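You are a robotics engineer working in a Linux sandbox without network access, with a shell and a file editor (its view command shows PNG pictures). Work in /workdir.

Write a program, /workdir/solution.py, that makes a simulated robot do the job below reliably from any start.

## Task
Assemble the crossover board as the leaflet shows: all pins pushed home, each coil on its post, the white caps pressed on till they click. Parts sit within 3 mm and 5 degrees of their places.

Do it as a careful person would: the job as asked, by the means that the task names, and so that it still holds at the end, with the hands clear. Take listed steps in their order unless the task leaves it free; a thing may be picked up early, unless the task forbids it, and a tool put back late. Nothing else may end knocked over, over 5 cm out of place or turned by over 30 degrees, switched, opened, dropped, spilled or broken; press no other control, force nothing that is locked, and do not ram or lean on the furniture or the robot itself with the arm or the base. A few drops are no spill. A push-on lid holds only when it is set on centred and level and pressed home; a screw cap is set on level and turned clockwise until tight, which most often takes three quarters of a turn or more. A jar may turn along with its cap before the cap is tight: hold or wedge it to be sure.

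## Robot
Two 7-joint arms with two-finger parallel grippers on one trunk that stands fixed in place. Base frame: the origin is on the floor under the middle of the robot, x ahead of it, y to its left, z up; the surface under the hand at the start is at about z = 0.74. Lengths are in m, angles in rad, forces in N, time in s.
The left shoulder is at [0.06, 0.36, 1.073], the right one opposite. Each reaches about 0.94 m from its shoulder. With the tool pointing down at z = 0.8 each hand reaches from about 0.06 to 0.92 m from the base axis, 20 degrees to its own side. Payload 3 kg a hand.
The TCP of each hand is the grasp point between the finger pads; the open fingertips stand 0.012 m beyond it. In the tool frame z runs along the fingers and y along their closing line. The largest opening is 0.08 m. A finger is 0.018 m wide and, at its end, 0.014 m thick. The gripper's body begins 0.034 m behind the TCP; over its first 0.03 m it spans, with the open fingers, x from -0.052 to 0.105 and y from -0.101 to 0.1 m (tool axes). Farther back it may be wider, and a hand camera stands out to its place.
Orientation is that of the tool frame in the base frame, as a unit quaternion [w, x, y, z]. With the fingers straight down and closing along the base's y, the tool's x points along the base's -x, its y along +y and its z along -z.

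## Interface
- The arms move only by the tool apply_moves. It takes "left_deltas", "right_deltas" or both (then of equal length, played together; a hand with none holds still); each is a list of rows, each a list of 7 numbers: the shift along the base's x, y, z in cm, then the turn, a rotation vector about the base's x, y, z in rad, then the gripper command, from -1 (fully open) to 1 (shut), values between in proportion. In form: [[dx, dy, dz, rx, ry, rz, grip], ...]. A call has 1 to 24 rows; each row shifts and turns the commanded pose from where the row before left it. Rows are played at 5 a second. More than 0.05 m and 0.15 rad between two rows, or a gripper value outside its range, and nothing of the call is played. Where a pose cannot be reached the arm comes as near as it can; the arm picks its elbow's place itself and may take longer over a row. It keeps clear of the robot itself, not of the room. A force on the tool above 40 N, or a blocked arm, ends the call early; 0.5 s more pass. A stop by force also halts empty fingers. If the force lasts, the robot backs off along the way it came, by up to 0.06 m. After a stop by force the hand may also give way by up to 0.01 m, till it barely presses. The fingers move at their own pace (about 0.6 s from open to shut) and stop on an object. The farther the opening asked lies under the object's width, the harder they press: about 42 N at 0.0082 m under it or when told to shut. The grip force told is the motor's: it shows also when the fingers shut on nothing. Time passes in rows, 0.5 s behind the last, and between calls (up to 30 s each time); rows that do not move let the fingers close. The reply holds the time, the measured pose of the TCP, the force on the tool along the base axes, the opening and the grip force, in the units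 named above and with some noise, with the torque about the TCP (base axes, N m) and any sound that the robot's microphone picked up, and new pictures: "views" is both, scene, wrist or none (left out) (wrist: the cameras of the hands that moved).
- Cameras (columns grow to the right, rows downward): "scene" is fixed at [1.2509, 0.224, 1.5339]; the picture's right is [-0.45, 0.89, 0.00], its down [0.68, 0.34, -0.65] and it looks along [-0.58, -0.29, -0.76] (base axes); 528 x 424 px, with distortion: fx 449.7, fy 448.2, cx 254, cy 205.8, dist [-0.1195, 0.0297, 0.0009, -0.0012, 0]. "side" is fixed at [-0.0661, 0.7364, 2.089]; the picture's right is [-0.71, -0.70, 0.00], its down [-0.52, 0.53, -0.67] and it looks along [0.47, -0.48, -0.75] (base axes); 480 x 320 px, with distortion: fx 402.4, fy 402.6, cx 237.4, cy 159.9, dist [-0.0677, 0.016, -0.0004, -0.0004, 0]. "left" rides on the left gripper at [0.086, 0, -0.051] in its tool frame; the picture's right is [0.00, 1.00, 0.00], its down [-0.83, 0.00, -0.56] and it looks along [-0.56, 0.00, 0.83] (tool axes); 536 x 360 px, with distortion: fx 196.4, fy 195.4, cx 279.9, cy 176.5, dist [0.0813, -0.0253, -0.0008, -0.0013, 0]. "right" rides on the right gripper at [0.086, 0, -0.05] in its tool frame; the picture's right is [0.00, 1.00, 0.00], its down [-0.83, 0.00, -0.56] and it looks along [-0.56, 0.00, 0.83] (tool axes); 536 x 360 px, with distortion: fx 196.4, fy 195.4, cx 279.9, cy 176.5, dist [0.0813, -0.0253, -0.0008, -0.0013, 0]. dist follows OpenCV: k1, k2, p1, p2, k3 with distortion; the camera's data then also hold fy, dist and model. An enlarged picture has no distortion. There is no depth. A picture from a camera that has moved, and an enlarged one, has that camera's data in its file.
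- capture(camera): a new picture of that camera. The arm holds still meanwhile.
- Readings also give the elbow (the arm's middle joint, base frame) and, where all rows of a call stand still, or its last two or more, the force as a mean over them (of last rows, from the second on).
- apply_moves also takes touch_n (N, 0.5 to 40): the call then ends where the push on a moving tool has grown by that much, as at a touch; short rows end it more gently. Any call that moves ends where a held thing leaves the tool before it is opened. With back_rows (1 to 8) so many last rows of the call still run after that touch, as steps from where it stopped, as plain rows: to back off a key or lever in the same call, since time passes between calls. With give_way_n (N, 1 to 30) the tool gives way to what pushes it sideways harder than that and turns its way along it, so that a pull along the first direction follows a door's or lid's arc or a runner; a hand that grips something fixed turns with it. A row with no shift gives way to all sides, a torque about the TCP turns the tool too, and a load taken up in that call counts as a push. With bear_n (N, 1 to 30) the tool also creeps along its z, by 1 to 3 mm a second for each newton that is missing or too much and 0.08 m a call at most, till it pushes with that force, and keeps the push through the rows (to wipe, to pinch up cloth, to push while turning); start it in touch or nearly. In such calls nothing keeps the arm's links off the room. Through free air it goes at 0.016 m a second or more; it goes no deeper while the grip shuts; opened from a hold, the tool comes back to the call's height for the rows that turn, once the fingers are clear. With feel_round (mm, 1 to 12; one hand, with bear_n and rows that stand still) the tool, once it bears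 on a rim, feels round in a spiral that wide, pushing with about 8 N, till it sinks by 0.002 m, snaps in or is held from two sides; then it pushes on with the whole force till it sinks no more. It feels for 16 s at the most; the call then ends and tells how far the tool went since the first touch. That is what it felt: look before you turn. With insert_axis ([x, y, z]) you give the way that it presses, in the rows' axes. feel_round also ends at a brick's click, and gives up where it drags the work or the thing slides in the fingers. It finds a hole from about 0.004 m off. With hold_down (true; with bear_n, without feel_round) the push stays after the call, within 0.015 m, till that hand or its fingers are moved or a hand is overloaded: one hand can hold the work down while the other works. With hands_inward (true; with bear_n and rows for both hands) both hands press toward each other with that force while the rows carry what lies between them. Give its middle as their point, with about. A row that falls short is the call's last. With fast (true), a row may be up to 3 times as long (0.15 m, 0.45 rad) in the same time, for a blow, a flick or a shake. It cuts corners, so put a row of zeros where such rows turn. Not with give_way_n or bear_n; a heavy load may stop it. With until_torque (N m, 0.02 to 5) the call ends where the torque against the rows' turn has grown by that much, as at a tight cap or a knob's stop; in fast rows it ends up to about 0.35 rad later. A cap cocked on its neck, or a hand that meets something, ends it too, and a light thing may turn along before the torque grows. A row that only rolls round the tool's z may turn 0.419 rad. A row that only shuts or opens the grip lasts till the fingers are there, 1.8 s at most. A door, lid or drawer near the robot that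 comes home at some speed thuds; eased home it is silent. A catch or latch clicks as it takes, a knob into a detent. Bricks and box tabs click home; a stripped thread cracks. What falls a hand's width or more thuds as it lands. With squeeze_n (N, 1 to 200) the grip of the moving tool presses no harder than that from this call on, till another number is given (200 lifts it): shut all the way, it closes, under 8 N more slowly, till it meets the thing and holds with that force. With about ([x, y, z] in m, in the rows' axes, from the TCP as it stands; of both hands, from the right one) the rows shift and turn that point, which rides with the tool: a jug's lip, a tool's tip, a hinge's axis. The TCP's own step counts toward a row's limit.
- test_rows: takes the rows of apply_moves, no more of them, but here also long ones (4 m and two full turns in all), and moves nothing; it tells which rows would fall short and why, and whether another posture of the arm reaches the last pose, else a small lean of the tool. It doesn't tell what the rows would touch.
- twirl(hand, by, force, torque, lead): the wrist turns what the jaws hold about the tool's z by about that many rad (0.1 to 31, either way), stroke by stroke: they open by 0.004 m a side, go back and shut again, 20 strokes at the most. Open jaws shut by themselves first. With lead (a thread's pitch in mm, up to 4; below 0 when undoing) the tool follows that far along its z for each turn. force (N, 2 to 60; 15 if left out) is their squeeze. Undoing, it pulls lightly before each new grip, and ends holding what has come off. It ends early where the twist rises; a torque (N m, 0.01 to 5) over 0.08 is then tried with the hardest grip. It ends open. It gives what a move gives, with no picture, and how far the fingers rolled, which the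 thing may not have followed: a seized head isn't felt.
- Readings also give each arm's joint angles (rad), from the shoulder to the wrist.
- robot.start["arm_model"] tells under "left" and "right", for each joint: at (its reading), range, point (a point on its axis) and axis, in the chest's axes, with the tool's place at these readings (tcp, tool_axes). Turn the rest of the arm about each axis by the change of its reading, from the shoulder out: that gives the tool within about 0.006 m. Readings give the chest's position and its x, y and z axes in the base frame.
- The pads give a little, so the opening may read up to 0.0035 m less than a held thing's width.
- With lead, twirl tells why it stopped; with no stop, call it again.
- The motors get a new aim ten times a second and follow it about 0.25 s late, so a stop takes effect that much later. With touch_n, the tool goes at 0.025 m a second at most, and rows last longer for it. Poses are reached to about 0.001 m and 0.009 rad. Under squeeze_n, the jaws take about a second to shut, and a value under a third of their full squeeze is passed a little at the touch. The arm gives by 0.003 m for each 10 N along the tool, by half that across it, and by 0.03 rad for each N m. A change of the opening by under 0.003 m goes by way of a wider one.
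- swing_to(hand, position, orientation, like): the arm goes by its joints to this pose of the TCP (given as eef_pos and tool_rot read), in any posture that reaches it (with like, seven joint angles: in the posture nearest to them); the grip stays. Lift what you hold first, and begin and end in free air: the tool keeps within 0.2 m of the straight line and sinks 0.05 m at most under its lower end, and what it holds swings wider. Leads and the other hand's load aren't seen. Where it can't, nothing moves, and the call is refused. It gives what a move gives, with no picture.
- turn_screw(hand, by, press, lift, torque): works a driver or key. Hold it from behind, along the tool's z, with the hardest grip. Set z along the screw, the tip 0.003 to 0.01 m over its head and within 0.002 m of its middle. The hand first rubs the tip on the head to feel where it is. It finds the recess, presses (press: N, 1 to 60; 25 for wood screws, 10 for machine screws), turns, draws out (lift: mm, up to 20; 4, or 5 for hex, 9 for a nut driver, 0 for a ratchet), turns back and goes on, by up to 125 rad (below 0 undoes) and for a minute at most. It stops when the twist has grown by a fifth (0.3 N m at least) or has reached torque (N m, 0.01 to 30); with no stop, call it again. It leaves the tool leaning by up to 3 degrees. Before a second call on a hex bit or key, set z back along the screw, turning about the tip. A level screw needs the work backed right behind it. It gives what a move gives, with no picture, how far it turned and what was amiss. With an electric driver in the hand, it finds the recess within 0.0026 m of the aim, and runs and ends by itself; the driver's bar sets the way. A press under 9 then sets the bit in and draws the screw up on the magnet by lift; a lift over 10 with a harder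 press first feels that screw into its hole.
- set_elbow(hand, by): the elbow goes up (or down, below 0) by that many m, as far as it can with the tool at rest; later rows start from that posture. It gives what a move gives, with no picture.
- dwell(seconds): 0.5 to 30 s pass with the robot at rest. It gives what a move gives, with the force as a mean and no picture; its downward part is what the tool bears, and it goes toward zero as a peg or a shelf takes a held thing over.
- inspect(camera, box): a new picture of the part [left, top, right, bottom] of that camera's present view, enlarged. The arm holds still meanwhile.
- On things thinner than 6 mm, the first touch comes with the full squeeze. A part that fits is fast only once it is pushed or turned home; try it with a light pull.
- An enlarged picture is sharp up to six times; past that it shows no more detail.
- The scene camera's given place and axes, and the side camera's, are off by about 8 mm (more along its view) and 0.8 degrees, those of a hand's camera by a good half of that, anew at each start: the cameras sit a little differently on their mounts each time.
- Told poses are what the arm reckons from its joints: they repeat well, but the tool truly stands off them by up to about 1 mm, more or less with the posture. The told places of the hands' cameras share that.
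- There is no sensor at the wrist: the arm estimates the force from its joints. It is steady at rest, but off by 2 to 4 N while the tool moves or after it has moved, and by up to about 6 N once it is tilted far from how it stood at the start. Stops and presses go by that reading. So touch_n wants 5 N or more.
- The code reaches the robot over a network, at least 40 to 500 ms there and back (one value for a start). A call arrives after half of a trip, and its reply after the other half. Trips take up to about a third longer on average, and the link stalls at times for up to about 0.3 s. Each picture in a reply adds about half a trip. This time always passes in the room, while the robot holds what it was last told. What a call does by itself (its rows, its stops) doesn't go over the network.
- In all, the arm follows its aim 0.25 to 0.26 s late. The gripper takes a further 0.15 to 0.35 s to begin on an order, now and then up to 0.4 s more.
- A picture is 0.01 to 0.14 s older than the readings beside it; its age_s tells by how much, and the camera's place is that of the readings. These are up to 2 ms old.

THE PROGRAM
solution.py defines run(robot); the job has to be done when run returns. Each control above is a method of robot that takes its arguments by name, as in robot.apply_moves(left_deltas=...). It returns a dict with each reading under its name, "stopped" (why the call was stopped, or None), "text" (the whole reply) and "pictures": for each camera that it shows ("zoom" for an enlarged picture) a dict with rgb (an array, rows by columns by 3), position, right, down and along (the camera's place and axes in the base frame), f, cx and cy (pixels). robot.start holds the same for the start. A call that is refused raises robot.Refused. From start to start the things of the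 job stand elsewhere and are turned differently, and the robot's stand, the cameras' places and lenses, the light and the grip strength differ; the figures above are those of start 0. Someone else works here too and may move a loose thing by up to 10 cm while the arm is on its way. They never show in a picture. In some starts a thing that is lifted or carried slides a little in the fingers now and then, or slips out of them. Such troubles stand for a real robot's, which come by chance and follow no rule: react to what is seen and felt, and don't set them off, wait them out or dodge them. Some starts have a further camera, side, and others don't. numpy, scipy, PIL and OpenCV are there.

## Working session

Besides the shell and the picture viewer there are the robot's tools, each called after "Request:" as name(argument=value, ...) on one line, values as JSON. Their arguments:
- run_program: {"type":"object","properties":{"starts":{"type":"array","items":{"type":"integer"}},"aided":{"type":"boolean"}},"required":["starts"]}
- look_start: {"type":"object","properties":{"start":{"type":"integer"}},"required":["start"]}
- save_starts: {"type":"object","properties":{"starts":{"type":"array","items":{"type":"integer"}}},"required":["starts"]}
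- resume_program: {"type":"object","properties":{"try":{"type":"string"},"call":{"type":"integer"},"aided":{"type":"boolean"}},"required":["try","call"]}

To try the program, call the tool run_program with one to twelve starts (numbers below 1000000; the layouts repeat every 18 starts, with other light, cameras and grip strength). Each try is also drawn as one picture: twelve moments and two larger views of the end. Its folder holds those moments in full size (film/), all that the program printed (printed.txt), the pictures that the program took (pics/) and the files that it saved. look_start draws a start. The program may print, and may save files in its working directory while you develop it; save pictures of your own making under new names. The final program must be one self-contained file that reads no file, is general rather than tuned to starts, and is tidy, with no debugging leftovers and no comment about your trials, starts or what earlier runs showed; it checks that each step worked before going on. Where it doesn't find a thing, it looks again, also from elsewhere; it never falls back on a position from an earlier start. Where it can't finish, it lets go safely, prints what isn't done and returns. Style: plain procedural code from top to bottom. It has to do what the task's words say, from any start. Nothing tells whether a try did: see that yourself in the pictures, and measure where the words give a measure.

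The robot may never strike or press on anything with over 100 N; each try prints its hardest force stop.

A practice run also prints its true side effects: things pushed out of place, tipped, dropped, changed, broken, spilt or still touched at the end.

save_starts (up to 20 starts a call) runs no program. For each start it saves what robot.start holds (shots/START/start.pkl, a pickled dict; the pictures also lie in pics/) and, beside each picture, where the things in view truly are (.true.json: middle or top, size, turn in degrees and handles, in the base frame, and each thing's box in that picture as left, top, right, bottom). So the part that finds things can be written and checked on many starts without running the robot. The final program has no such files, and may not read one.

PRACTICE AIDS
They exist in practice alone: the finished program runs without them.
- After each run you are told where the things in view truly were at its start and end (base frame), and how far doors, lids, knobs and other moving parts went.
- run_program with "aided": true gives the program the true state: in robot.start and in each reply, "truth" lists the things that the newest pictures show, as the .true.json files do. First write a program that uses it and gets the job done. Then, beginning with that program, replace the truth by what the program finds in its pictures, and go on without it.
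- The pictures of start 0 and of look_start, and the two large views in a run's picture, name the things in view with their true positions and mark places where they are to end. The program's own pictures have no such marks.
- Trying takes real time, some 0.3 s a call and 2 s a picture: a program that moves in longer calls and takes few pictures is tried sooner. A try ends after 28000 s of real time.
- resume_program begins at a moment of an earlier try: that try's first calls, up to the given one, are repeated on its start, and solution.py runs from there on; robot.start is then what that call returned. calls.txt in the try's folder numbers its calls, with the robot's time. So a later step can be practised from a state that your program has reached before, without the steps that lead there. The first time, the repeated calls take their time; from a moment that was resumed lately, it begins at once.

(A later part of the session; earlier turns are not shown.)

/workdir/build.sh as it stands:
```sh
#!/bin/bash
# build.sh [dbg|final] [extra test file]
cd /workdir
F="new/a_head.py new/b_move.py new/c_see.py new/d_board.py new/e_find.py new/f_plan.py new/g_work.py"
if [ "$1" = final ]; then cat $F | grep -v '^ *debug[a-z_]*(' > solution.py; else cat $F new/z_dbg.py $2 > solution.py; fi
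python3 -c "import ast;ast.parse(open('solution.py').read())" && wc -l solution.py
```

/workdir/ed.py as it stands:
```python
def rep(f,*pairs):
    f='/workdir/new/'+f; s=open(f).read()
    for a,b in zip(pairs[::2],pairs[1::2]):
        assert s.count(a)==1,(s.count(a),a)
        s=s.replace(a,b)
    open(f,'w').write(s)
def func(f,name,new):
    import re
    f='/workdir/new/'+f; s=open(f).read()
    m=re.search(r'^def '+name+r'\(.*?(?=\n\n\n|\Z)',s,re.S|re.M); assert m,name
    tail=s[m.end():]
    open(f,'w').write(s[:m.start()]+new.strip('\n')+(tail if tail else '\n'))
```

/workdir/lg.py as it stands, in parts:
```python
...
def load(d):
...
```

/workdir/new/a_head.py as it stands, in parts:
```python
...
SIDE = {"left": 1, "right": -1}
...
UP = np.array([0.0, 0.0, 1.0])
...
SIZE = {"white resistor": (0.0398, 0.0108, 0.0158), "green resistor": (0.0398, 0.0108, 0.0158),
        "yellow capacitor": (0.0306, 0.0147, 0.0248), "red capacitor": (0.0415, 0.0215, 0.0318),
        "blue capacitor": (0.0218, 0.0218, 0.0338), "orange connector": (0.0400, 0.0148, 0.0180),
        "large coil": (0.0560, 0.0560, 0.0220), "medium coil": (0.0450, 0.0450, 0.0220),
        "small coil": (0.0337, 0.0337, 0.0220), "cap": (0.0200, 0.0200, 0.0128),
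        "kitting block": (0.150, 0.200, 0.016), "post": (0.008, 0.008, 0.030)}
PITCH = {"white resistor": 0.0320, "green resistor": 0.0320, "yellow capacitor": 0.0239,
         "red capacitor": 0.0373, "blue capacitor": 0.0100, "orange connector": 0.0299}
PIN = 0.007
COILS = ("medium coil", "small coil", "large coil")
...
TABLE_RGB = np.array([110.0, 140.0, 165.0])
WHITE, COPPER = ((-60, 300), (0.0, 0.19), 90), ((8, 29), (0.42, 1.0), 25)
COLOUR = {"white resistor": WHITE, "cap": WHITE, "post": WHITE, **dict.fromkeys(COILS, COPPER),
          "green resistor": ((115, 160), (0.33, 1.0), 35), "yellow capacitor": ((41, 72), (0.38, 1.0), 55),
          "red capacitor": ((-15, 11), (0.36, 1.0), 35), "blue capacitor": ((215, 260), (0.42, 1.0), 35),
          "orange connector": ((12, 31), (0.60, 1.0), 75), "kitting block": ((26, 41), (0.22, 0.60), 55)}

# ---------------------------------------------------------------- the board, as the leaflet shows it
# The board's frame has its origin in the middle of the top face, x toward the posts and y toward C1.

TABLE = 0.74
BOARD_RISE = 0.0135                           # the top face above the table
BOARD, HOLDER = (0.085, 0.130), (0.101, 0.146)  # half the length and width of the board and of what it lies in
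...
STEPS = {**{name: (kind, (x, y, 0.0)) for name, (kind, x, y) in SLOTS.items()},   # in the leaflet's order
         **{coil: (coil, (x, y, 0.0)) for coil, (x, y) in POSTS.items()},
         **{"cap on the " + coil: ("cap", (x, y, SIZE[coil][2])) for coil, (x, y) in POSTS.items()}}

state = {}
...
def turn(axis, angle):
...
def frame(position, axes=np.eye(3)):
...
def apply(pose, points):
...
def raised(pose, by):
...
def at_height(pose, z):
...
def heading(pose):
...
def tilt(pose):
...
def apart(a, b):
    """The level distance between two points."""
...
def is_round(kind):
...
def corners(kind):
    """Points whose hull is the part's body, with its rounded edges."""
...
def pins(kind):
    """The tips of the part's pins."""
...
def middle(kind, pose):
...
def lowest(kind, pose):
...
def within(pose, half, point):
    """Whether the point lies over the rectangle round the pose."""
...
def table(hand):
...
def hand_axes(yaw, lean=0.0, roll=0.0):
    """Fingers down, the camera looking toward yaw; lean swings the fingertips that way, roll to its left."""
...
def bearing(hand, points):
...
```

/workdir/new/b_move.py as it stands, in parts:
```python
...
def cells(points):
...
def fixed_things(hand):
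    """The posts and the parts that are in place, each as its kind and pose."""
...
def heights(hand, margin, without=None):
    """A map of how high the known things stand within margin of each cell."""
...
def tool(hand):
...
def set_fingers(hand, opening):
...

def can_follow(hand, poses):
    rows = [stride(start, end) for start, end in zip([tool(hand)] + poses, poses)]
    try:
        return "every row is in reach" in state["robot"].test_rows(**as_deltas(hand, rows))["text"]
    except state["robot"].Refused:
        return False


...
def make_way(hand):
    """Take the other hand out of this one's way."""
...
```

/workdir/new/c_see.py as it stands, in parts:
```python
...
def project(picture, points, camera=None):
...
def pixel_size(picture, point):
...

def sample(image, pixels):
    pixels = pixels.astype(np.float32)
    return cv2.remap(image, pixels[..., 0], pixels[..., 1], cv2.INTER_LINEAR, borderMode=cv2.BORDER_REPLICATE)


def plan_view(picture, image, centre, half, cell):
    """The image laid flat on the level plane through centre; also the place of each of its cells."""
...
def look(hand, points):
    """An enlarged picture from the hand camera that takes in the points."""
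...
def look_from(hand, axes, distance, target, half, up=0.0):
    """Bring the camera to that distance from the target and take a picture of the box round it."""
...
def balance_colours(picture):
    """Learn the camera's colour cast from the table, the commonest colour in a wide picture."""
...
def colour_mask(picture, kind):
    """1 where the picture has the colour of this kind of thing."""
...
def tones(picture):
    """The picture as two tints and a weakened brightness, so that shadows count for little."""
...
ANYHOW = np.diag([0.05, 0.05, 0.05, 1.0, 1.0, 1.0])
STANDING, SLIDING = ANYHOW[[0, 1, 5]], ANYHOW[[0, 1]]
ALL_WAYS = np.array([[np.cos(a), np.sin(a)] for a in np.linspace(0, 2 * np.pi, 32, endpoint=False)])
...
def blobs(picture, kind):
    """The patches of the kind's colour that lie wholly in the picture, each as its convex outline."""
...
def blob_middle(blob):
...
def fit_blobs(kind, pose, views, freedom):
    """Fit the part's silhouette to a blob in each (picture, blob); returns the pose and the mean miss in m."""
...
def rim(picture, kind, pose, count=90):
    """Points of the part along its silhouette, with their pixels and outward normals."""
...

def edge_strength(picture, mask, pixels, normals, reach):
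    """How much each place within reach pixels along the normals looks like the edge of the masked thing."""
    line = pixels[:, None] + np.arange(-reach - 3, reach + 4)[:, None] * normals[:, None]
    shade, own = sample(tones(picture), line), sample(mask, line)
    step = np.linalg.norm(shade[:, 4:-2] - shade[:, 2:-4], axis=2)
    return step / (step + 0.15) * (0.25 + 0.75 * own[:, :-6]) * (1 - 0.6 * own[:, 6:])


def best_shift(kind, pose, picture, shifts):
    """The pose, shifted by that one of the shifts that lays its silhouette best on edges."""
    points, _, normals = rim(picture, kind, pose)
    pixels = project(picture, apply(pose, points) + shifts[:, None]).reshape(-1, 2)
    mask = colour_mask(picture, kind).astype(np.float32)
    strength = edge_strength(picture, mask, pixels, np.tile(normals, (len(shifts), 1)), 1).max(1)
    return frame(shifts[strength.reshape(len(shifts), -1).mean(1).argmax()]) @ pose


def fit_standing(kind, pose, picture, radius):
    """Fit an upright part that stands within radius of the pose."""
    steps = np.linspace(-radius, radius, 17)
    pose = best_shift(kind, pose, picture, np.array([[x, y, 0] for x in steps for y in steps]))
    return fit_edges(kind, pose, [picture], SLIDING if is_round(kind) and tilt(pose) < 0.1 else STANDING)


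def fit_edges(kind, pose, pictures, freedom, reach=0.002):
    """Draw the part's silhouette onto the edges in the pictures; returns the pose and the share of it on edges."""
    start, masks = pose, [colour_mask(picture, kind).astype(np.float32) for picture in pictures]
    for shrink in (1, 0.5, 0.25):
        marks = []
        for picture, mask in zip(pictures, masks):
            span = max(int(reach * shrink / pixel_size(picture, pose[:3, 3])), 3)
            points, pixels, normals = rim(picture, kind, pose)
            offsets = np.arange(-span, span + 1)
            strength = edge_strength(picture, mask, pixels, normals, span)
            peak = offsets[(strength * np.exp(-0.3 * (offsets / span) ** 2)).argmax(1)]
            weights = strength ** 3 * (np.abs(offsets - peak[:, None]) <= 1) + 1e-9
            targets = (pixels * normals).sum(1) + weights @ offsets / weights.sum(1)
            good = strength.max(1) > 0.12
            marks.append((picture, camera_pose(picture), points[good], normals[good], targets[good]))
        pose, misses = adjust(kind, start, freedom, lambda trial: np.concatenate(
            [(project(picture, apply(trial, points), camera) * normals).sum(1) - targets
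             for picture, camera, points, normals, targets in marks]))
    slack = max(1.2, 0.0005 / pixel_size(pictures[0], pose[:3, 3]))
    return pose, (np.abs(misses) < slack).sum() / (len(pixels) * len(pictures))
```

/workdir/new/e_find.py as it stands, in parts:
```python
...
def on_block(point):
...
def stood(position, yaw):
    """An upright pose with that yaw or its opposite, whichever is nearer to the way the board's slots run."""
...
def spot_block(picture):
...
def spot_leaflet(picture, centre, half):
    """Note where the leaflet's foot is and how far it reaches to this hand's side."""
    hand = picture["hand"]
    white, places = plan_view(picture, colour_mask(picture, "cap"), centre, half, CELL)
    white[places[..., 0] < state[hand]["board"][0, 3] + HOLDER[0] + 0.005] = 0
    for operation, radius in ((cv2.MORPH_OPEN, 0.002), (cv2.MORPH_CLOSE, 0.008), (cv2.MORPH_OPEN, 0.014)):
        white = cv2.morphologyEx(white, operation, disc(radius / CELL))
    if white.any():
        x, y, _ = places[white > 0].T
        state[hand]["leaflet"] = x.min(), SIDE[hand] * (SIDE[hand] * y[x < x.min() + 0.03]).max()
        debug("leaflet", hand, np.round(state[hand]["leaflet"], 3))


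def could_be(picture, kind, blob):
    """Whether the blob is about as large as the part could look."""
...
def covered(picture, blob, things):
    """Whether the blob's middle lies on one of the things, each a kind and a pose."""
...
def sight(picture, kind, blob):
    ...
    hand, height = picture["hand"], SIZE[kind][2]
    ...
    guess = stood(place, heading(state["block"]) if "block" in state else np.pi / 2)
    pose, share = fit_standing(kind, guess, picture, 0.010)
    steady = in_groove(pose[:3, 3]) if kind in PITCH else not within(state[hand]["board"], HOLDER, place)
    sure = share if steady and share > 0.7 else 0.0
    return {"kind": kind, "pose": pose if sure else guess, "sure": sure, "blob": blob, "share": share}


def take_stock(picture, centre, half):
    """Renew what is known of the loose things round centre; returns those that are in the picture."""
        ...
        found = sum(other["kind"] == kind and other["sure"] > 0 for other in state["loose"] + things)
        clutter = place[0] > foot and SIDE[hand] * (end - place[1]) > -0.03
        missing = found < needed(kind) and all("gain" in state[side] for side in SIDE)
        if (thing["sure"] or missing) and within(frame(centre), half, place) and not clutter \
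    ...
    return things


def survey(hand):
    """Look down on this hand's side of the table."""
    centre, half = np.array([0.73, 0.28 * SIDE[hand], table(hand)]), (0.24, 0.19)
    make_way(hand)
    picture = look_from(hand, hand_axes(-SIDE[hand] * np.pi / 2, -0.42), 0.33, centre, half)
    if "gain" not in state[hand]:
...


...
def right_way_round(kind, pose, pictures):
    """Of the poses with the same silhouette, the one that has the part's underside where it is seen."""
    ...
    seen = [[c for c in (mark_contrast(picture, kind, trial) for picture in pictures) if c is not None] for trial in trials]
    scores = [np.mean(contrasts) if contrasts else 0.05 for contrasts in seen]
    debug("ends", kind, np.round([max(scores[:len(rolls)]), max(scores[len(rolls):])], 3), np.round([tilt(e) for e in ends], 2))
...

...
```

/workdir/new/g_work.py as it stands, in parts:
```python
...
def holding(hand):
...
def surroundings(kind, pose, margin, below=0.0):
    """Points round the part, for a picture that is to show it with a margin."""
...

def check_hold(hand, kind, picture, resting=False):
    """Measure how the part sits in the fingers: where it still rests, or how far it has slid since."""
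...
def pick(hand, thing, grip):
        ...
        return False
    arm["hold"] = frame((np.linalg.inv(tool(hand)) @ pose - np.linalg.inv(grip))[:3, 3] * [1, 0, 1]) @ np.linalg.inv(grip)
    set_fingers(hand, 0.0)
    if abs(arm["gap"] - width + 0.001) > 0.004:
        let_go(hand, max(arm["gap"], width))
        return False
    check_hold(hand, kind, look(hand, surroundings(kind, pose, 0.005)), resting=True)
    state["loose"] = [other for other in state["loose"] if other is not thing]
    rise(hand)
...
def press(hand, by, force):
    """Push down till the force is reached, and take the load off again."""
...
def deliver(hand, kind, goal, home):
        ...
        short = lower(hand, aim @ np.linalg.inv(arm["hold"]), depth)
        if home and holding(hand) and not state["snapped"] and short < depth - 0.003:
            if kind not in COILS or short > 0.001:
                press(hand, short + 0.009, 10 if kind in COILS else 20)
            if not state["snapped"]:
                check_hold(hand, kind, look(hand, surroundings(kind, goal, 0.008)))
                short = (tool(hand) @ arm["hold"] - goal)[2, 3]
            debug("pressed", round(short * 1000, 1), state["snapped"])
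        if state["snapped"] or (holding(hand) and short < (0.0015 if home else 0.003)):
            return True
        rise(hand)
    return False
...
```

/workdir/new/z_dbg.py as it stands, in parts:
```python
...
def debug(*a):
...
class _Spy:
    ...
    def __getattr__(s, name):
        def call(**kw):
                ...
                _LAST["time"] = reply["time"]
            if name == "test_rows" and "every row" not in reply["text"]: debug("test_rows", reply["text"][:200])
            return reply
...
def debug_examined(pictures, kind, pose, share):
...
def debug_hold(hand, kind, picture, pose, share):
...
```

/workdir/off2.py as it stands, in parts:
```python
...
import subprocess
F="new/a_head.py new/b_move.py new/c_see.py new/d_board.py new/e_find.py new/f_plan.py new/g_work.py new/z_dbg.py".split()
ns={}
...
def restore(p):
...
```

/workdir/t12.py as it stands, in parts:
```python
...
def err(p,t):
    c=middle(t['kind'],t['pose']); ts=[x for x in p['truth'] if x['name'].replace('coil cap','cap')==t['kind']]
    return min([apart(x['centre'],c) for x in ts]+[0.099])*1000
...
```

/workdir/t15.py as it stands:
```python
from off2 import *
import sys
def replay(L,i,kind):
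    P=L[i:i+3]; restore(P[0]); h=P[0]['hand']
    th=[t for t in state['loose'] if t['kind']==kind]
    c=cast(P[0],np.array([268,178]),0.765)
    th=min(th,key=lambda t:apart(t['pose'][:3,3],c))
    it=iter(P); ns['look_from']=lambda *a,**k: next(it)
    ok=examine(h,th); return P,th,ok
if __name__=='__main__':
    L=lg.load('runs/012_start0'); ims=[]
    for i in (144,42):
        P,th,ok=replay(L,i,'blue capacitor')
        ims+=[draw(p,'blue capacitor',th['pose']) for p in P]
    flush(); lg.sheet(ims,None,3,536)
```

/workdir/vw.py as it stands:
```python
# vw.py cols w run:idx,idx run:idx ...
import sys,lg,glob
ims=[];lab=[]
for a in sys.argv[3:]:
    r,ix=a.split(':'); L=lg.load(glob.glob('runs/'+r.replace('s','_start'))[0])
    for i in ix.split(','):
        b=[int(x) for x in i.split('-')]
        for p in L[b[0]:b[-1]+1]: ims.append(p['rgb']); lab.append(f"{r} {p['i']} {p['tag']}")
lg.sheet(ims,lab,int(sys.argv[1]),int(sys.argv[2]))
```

View /workdir/pics/m.png

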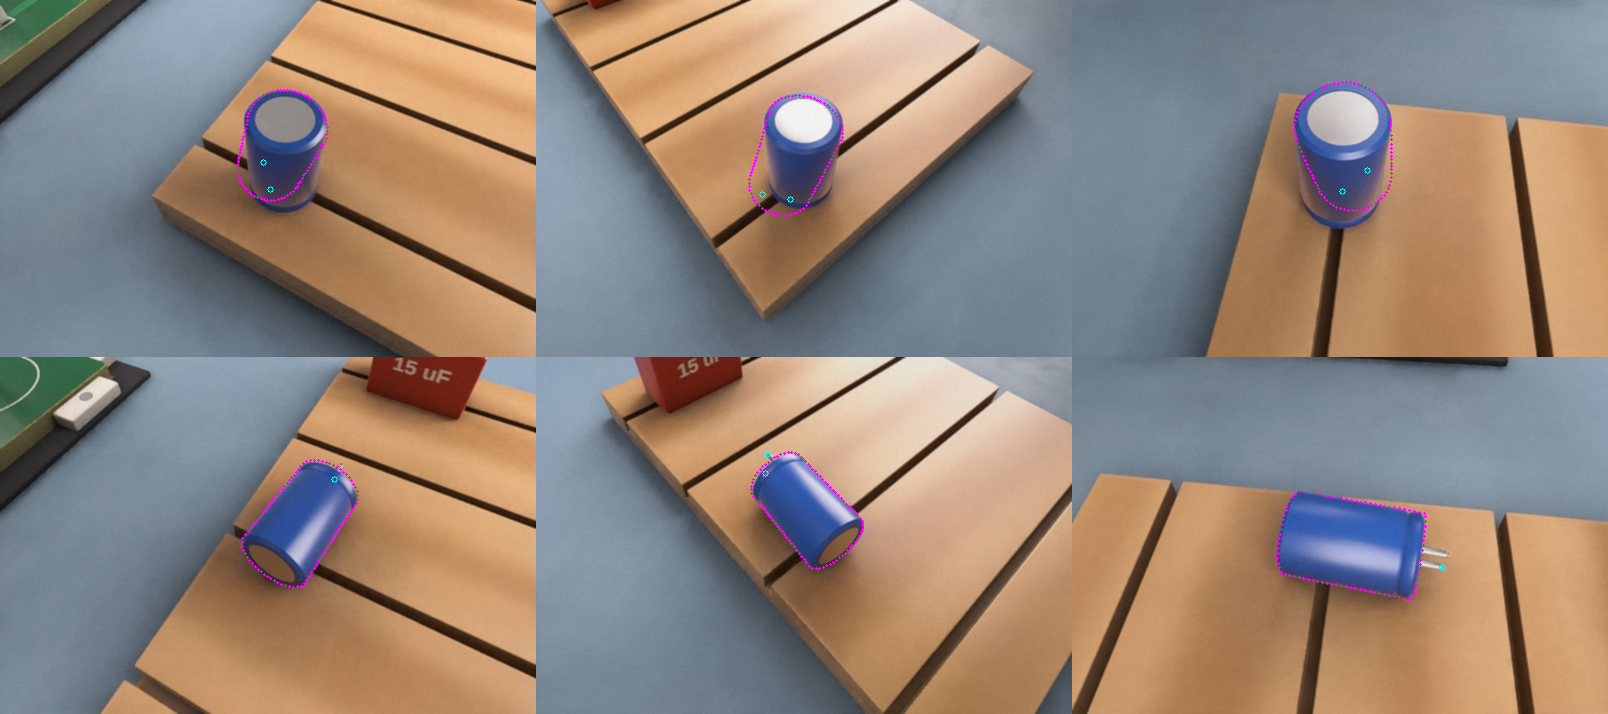

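```bash
cd /workdir && python3 - <<'E'
from ed import *
rep('a_head.py','''          "orange connector": ((12, 31), (0.60, 1.0), 75), "kitting block": ((26, 41), (0.22, 0.60), 55)}
''','''          "orange connector": ((12, 31), (0.60, 1.0), 75), "kitting block": ((26, 41), (0.22, 0.60), 55)}
# Glossy sides mirror what is round them, so from above a part may show only its top: a thin slice of it.
SLICE = 0.002
SIZE.update({kind + " top": (length, width, SLICE) for kind, (length, width, _) in SIZE.items()})
COLOUR.update({kind + " top": colour for kind, colour in COLOUR.items()})
''','(0.0, 0.19), 90)','(0.0, 0.19), 70)')
func('c_see.py','sample','''
def sample(image, pixels):
    flat = np.resize(pixels.astype(np.float32), (pixels.size // 2048 + 1, 1024, 2))
    values = cv2.remap(image, flat, None, cv2.INTER_LINEAR, borderMode=cv2.BORDER_REPLICATE)
    return values.reshape(-1, *image.shape[2:])[:pixels.size // 2].reshape(*pixels.shape[:-1], *image.shape[2:])
''')
func('c_see.py','edge_strength','''
def edge_strength(picture, kind, pixels, normals, reach):
    """How much each place within reach pixels along the normals looks like the edge of such a part."""
    line = pixels[..., None, :] + np.arange(-reach - 3, reach + 4)[:, None] * normals[:, None]
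    shade, own = sample(tones(picture), line), sample(colour_mask(picture, kind).astype(np.float32), line)
    step = np.linalg.norm(shade[..., 4:-2, :] - shade[..., 2:-4, :], axis=-1)
    return step / (step + 0.15) * (0.25 + 0.75 * own[..., :-6]) * (1 - 0.6 * own[..., 6:])
''')
func('c_see.py','best_shift','''
def best_shift(kind, pose, pictures, spacing, *spans):
    """The pose, shifted so that its silhouette lies best on edges; each span is a way and how far along it to try."""
    shifts = np.zeros((1, 3))
    for way, first, last in spans:
        shifts = (shifts[:, None] + np.outer(np.linspace(first, last, int((last - first) / spacing) + 2), way)).reshape(-1, 3)
    scores = 0
    for picture in pictures:
        points, _, normals = rim(picture, kind, pose, 60)
        reach = max(int(0.4 * spacing / pixel_size(picture, pose[:3, 3])), 1)
        pixels = project(picture, apply(pose, points) + shifts[:, None])
        scores += edge_strength(picture, kind, pixels, normals, reach).max(2).mean(1)
    return frame(shifts[scores.argmax()]) @ pose
''')
func('c_see.py','fit_standing','''
def fit_standing(kind, pose, picture, radius):
    """Fit a part that has kept its height and tilt and is within radius of the pose."""
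    pose = best_shift(kind, pose, [picture], radius / 8, *[(way, -radius, radius) for way in np.eye(3)[:2]])
    return fit_edges(kind, pose, [picture], SLIDING if is_round(kind) and tilt(pose) < 0.1 else STANDING)
''')
rep('c_see.py','''    start, masks = pose, [colour_mask(picture, kind).astype(np.float32) for picture in pictures]
''','''    start = pose
''','''        for picture, mask in zip(pictures, masks):''','''        for picture in pictures:''',
'edge_strength(picture, mask, pixels, normals, span)','edge_strength(picture, kind, pixels, normals, span)',
'STANDING, SLIDING = ANYHOW[[0, 1, 5]], ANYHOW[[0, 1]]','LEVEL, STANDING, SLIDING = ANYHOW[[0, 1, 2, 5]], ANYHOW[[0, 1, 5]], ANYHOW[[0, 1]]')
rep('e_find.py','''    pose, share = fit_standing(kind, guess, picture, 0.010)
''','''    fits = [fit_standing(kind, guess, picture, 0.01), fit_standing(kind + " top", raised(guess, height - SLICE), picture, 0.01)]
    pose, share = max(fits, key=lambda fit: fit[1])
    pose = at_height(pose, ground)
''','share > 0.7 else','share > 0.65 else','contrasts else 0.05','contrasts else 0.14')
func('e_find.py','examine','''
def fit_anyhow(kind, centre, pictures, views):
    """Fit the part on each of its faces and at a slant, from its blobs on; returns the best pose and its share."""
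    fits = []
    for tip in [np.eye(3), turn("x", np.pi / 2), turn("y", np.pi / 2)][:2 if is_round(kind) else 3]:
        guesses = [frame(centre, turn("z", yaw) @ tip) @ frame(-SIZE[kind][2] / 2 * UP) for yaw in (0.0, 0.8, 1.6, 2.4)]
        for freedom, bonus in ((LEVEL, 0.08), (ANYHOW, 0.0)):
            pose, _ = min((fit_blobs(kind, guess, views, freedom) for guess in guesses), key=lambda fit: fit[1])
            pose = best_shift(kind, pose, pictures, 0.0012, *[(way, -0.005, 0.005) for way in np.eye(3)])
            fits.append((*fit_edges(kind, pose, pictures, freedom), bonus))
    return max(fits, key=lambda fit: fit[1] + fit[2])[:2]


def examine(hand, thing):
    """Look at the thing closely from three sides to learn how it lies; returns whether it is that kind of part."""
    kind, centre = thing["kind"], middle(thing["kind"], thing["pose"])
    pictures, views = [], []
    for swing in (0.3, -0.9, 1.5):
        axes = hand_axes(bearing(hand, centre) - SIDE[hand] * swing, 0.1)
        picture = look_from(hand, axes, 0.14, centre - 0.02 * UP, max(SIZE[kind]) / 2 + 0.02, 0.04)
        pictures.append(picture)
        near = [blob for blob in blobs(picture, kind)
                if could_be(picture, kind, blob) and not covered(picture, blob, fixed_things(hand))]
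        if near:
            views.append((picture, min(near, key=lambda blob: apart(blob_middle(blob), project(picture, centre)))))
    if len(views) < 2:
        return False
    pose, share = fit_anyhow(kind, centre, pictures, views)
    pose = right_way_round(kind, pose, pictures)
    if tilt(pose) < 0.1:
        yaw = heading(state["block"]) if is_round(kind) and on_block(centre) else heading(pose)
        pose = stood(middle(kind, pose) - SIZE[kind][2] / 2 * UP, yaw)
    debug_examined(pictures, kind, pose, share)
    if share > 0.55:
        thing.update(pose=pose, sure=share)
    return share > 0.55
''')
func('g_work.py','check_hold','''
def take_load(hand, kind, pose):
    """Note that the hand holds the part, which is at this pose now and may slide down yet."""
    body, inverse = apply(pose, np.vstack([corners(kind), pins(kind)])), np.linalg.inv(tool(hand))
    state[hand].update(hold=inverse @ pose, load=apply(inverse, np.vstack([body, body - 0.6 * SIZE[kind][2] * UP])))


def check_hold(hand, kind, picture):
    """Measure how far the part has slid in the fingers."""
    pose, closing = tool(hand) @ state[hand]["hold"], tool(hand)[:3, 1]
    pose = best_shift(kind, pose, [picture], 0.0007, (closing, -0.0014, 0.0014), (UP, -SIZE[kind][2], 0.008))
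    pose, share = fit_edges(kind, pose, [picture], np.array([[*(0.002 * closing), 0, 0, 0], ANYHOW[2]]), 0.0015)
    debug_hold(hand, kind, picture, pose, share)
    if share > 0.4:
        take_load(hand, kind, pose)
''')
rep('g_work.py','''    arm["hold"] = frame((np.linalg.inv(tool(hand)) @ pose - np.linalg.inv(grip))[:3, 3] * [1, 0, 1]) @ np.linalg.inv(grip)
    set_fingers(hand, 0.0)
''','''    set_fingers(hand, 0.0)
''','''    check_hold(hand, kind, look(hand, surroundings(kind, pose, 0.005)), resting=True)
''','''    hold = np.linalg.inv(grip)
    hold[[0, 2], 3] = apply(np.linalg.inv(tool(hand)), pose[:3, 3])[[0, 2]]
    take_load(hand, kind, tool(hand) @ hold)
''','''        if home and holding(hand) and not state["snapped"] and short < depth - 0.003:
            if kind not in COILS or short > 0.001:
                press(hand, short + 0.009, 10 if kind in COILS else 20)
            if not state["snapped"]:
                check_hold(hand, kind, look(hand, surroundings(kind, goal, 0.008)))
                short = (tool(hand) @ arm["hold"] - goal)[2, 3]
            debug("pressed", round(short * 1000, 1), state["snapped"])
        if state["snapped"] or (holding(hand) and short < (0.0015 if home else 0.003)):
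            return True
''','''        if home and holding(hand) and not state["snapped"] and short < depth - 0.003:
            if kind not in COILS or short > 0.001:
                press(hand, short + 0.009, 10 if kind in COILS else 20)
            if kind in COILS:
                check_hold(hand, kind, look(hand, surroundings(kind, goal, 0.008)))
                short = (tool(hand) @ arm["hold"] - goal)[2, 3]
            debug("pressed", round(short * 1000, 1), state["snapped"])
        if state["snapped"] if home and kind not in COILS else holding(hand) and short < 0.003:
            return True
''')
rep('b_move.py','''def can_follow(hand, poses):
''','''def can_follow(hand, poses):
    """Whether the arm could go through the poses."""
    make_way(hand)
''')
E
cat > t16.py <<'E'
# replay surveys / near looks / holds / examines of logged runs with the present code
from off2 import *
import sys,re
from t12 import err
from t15 import replay
mode=sys.argv[1]; dirs=sorted(sum([glob.glob('runs/'+a.replace('s','_start')) for a in sys.argv[2:]],[]))
R={}
def cerr(p,kind,pose):
    c=apply(pose,[0,0,(SIZE[kind][2]-(PIN if kind in PITCH else 0))/2]); ts=[x for x in p['truth'] if x['name'].replace('coil cap','cap')==kind]
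    return min([(c-x['centre'])*1000 for x in ts]+[np.full(3,99.)],key=np.linalg.norm)
for d in dirs:
    L=lg.load(d)
    if mode=='survey':
        for p in L:
            if p['tag']!='survey': continue
            restore(p); h=p['hand']; c=np.array([0.73,0.28*SIDE[h],table(h)])
            if 'gain' not in state[h]: balance_colours(p); spot_leaflet(p,c,(0.24,0.19))
            spot_block(p)
            for t in take_stock(p,c,(0.24,0.19)):
                if t['sure']: R.setdefault(t['kind'],[]).append([t['share'],err(p,t)])
                else: print(d,p['i'],t['kind'],round(t['share'],2),round(err(p,t)))
    if mode=='hold':
        for p in L:
            if p['tag']!='deliver': continue
            restore(p); h=p['hand']; kind=STEPS[list(STEPS)[len(state['done'])]][0]
            ns['_LINES'].clear(); check_hold(h,kind,p); q=float(re.search(r'q([\d.]+)',ns['_LINES'][-1]).group(1))
            e=cerr(p,kind,p['tool']@state[h]['hold']); R.setdefault(kind,[]).append([q,*e])
            if abs(e[2])>2 or q<0.5: print(d,ns['_LINES'][-1])
    if mode=='examine':
        ii=[p['i'] for p in L if p['tag']=='examine'][::3]
        for i in ii:
            restore(L[i]); kind=STEPS[list(STEPS)[len(state['done'])]][0]; t0=time.time(); ns['_LINES'].clear()
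            replay(L,i,kind); print(d[5:],' '.join(l[4:] for l in ns['_LINES']).replace(kind,''),round(time.time()-t0,1))
for k,v in R.items():
    v=np.array(v); print(f"{k:17s}",len(v),'min',v.min(0).round(2),'median',np.median(v,0).round(2),'max',v.max(0).round(2))
E
python3 t16.py survey '012s*'; python3 t16.py examine 012s0 | cut -c1-200 | head -8;  python3 t16.py examine 012s12 | cut -c1-200 | head -5
```

```text
runs/012_start12 14 cap 0.66 99
runs/012_start12 14 cap 0.61 99
runs/012_start12 14 cap 0.36 99
runs/012_start12 18 cap 0.69 99
runs/012_start12 18 cap 0.61 99
runs/012_start12 18 cap 0.33 99
runs/012_start12 22 cap 0.6 99
runs/012_start12 22 cap 0.58 99
runs/012_start12 26 cap 0.66 99
runs/012_start12 30 cap 0.67 99
runs/012_start12 34 cap 0.6 99
runs/012_start12 34 cap 0.59 99
runs/012_start12 34 cap 0.36 99
runs/012_start12 36 cap 0.61 65
runs/012_start12 36 cap 0.6 99
runs/012_start8 65 cap 0.54 76
runs/012_start8 65 cap 0.46 99
runs/012_start8 70 cap 0.56 75
runs/012_start8 70 cap 0.46 99
large coil        11 min [1.   0.69] median [1.   1.24] max [1.   2.48]
medium coil       7 min [1.   0.21] median [1.   1.25] max [1.   1.62]
small coil        9 min [1.   0.99] median [1.   1.34] max [1.   1.57]
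cap               41 min [0.96 0.26] median [1.   1.14] max [1.   1.84]
white resistor    12 min [0.98 0.53] median [1.   1.02] max [1.   1.97]
green resistor    6 min [0.99 0.38] median [0.99 0.73] max [1.   1.12]
yellow capacitor  27 min [0.88 0.36] median [1.   0.94] max [1.   1.82]
blue capacitor    21 min [0.87 0.34] median [0.99 1.59] max [1. 2.]
red capacitor     23 min [0.91 0.35] median [0.98 0.89] max [1.   1.48]
orange connector  13 min [0.79 1.  ] median [0.86 1.59] max [0.92 2.02]
012_start0 ends  [0.046 0.308] [1.57 1.57] examined p42  [ 0.7786 -0.2615  0.7678] z [-0.99  0.14 -0.  ] x [ 0.02  0.17 -0.98] q0.92 err=[ 0.  -1.   0.8] true yaw 82.0 tilt 90 0.7
012_start0 ends  [0.14  0.089] [0.   3.14] examined p49  [ 0.7206 -0.2727  0.774 ] z [0. 0. 1.] x [0.04 1.   0.  ] q0.81 err=[ 0.6 -0.7  1.5] true yaw -94.0 tilt 0 0.7
012_start0 ends  [0.25  0.012] [1.57 1.57] examined p56  [ 0.5988 -0.0272  0.7516] z [0.96 0.29 0.  ] x [-0.01  0.03  1.  ] q0.95 err=[ 0.4 -1.2  0.6] true yaw 107.0 tilt 90 0.6
012_start0 ends  [0.14  0.085] [0.   3.14] examined p63  [ 0.7212 -0.2777  0.7738] z [0. 0. 1.] x [0.04 1.   0.  ] q0.77 err=[ 0.2 -0.7  1.3] true yaw 88.0 tilt 0 0.7
012_start0 ends  [0.013 0.223] [1.57 1.57] examined p72  [ 0.6011 -0.0264  0.7513] z [ 0.96  0.29 -0.  ] x [-0.07  0.23 -0.97] q0.97 err=[ 0.7 -0.4  0.3] true yaw -73.0 tilt 90 0.6
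012_start0 ends  [0.14 0.09] [0.   3.14] examined p79  [ 0.7184 -0.2689  0.774 ] z [0. 0. 1.] x [0.04 1.   0.  ] q0.80 err=[ 0.4 -0.9  1.5] true yaw 93.0 tilt 0 0.6
012_start0 ends  [0.14  0.083] [0.   3.14] examined p84  [ 0.7184 -0.2688  0.7738] z [0. 0. 1.] x [0.04 1.   0.  ] q0.80 err=[ 0.4 -0.8  1.3] true yaw 93.0 tilt 0 0.6
012_start0 ends  [0.014 0.248] [1.57 1.57] examined p93  [ 0.5997 -0.0292  0.7515] z [ 0.96  0.29 -0.  ] x [-0.11  0.36 -0.93] q0.97 err=[ 0.4 -1.3  0.5] true yaw -73.0 tilt 90 0.7
012_start12 ends  [0.14  0.101] [0.   3.14] examined p46  [ 0.8033 -0.3122  0.7742] z [0. 0. 1.] x [-0.  1.  0.] q0.78 err=[ 0.3 -0.2  1.7] true yaw -90.0 tilt 0 0.7
012_start12 ends  [0.014 0.224] [1.57 1.57] examined p53  [ 0.5983 -0.0281  0.7519] z [ 0.96  0.28 -0.  ] x [-0.27  0.92 -0.28] q0.96 err=[-0.1 -0.1  0.9] true yaw -73.0 tilt 90 0.6
012_start12 ends  [0.14  0.096] [0.   3.14] examined p60  [ 0.6533 -0.2337  0.7743] z [0. 0. 1.] x [-0.  1.  0.] q0.85 err=[ 0.3 -0.7  1.8] true yaw -87.0 tilt 0 0.6
012_start12 ends  [0.24  0.012] [1.57 1.57] examined p67  [ 0.6001 -0.0324  0.7519] z [0.96 0.28 0.  ] x [ 0.23 -0.78  0.59] q0.95 err=[-0.3 -0.4  0.9] true yaw -73.0 tilt 90 0.7
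012_start12 ends  [0.14  0.101] [0.   3.14] examined p74  [ 0.6517 -0.2359  0.7743] z [0. 0. 1.] x [-0.  1.  0.] q0.85 err=[-0.3 -0.9  1.8] true yaw -90.0 tilt 0 0.6
```

```bash
cd /workdir && grep -m2 'seen' runs/012_start12/trace.txt | cut -c1-300; grep 'seen p65\|seen p70' runs/012_start8/trace.txt | cut -c1-300; python3 vw.py 2 536 012s12:7 012s8:65
```

```text
[17] seen p7 large  0.814 0.266 q1.00; medium 0.709 0.226 q1.00; small  0.689 0.338 q1.00; cap 0.647 0.260 q1.00; cap 0.647 0.187 q0.81
[32] seen p14 white  0.654 -0.312 q1.00; green  0.703 -0.312 q1.00; yellow 0.703 -0.236 q1.00; white  0.653 -0.236 q0.97; yellow 0.754 -0.311 q0.97; orange 0.754 -0.235 q0.78; cap 0.810 -0.315 q0.68?; red ca 0.806 -0.236 q0.57?; cap 0.808 -0.141 q0.50?; cap 0.683 -0.141 q0.49?; blue c 0.807 -0.313 q
[239] seen p65 large  0.859 0.234 q1.00; small  0.709 0.316 q1.00; cap 0.639 0.233 q0.90; cap 0.631 0.185 q0.86; cap 0.684 0.131 q0.33?; cap 0.809 0.131 q0.27?
[256] seen p70 large  0.859 0.235 q1.00; cap 0.639 0.233 q0.91; cap 0.631 0.186 q0.84; cap 0.684 0.132 q0.38?; cap 0.809 0.132 q0.26?
```

View /workdir/pics/m.png

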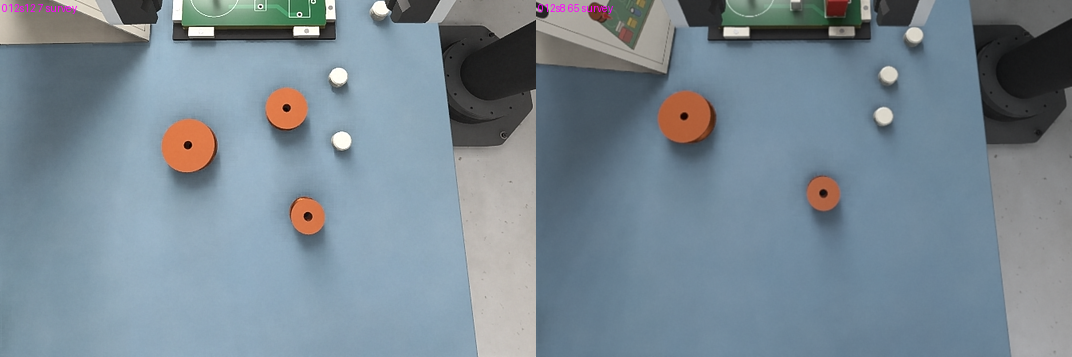

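```bash
cd /workdir && python3 - <<'E'
from ed import *
rep('e_find.py','''    centre, half = np.array([0.73, 0.28 * SIDE[hand], table(hand)]), (0.24, 0.19)
    make_way(hand)
''','''    centre, half = np.array([0.73, 0.23 if hand == "left" else -0.27, table(hand)]), (0.24, 0.19)
    make_way(hand)
    state[hand]["opening"] = 0.004
''','''    make_way(hand)
    picture = look_from(hand, hand_axes(bearing(hand, centre), -0.3)''','''    make_way(hand)
    state[hand]["opening"] = 0.004
    picture = look_from(hand, hand_axes(bearing(hand, centre), -0.3)''',
'''        clutter = place[0] > foot and SIDE[hand] * (end - place[1]) > -0.03
''','''        on_rim = within(board, np.add(HOLDER, 0.005), place) and not within(board, np.add(BOARD, -0.003), place)
        clutter = (place[0] > foot and SIDE[hand] * (end - place[1]) > -0.03) or (on_rim and COLOUR[kind] == WHITE)
''','''    hand = picture["hand"]
    foot, end =''','''    hand, board = picture["hand"], state[picture["hand"]]["board"]
    foot, end =''',
'''    debug_examined(''','''    ground = heights(hand, 0.0, thing)[tuple(cells(middle(kind, pose)))]
    if abs(ground - lowest(kind, pose)) < 0.0025:
        pose = raised(pose, ground - lowest(kind, pose))
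    debug_examined(''')
E
sed -i 's/c=np.array(\[0.73,0.28\*SIDE\[h\],table(h)\])/c=np.array([0.73,0.23 if h=="left" else -0.27,table(h)])/' t16.py
cat > sm.py <<'E'
# sm.py RUN : one-line summaries of unusual events per start
import sys,glob,re
for d in sorted(glob.glob(f'runs/{int(sys.argv[1]):03d}_start*'),key=lambda d:int(d.split('start')[1])):
    ev=[];step='';plans=0
    for l in open(d+'/trace.txt'):
        if l.startswith('   .'): continue
        n,_,l=l.strip().partition(' '); 
        if l.startswith('STEP'): step=l[5:].replace('cap on the ','cap-').replace(' coil',''); plans=0
        elif l.startswith('plan'):
            plans+=1
            if plans>1: ev.append(f'{step}:plan{plans}')
        elif l.startswith('STOP'): ev.append(f'{step}:'+('LOST' if 'left the tool' in l else l[:70]))
        elif l.startswith('felt'): ev.append(f'{step}:'+re.sub(r' +',' ',l).replace('False','').replace('True','+'))
        elif l.startswith('hold'):
            v=[float(x) for x in l.split('[')[1].split(']')[0].split()]; q=float(re.search(r'q([\d.]+)',l).group(1))
            if abs(v[2])>2 or q<0.45: ev.append(f'{step}:slid{v[2]:.0f}(q{q})')
        elif l.startswith('near'):
            q=float(re.search(r'q([\d.]+)',l).group(1))
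            if q<0.7: ev.append(f'{step}:near q{q} '+l.split()[1])
        elif l.startswith('examined'): ev.append(f'{step}:exam '+l.split()[1]+' '+re.search(r' q([\d.]+)',l).group(1)+' z'+l.split(' z [')[1].split(']')[0].split()[2])
        elif l.startswith('test_rows'): ev.append('TR')
        elif l.startswith('CRASH'): ev.append('CRASH')
        elif l.startswith('END'): end=l
    s=' '.join(ev); print(d.split('start')[1],end,s[:int(sys.argv[2]) if len(sys.argv)>2 else 420])
E
./build.sh dbg
```

```text
1279 solution.py
```

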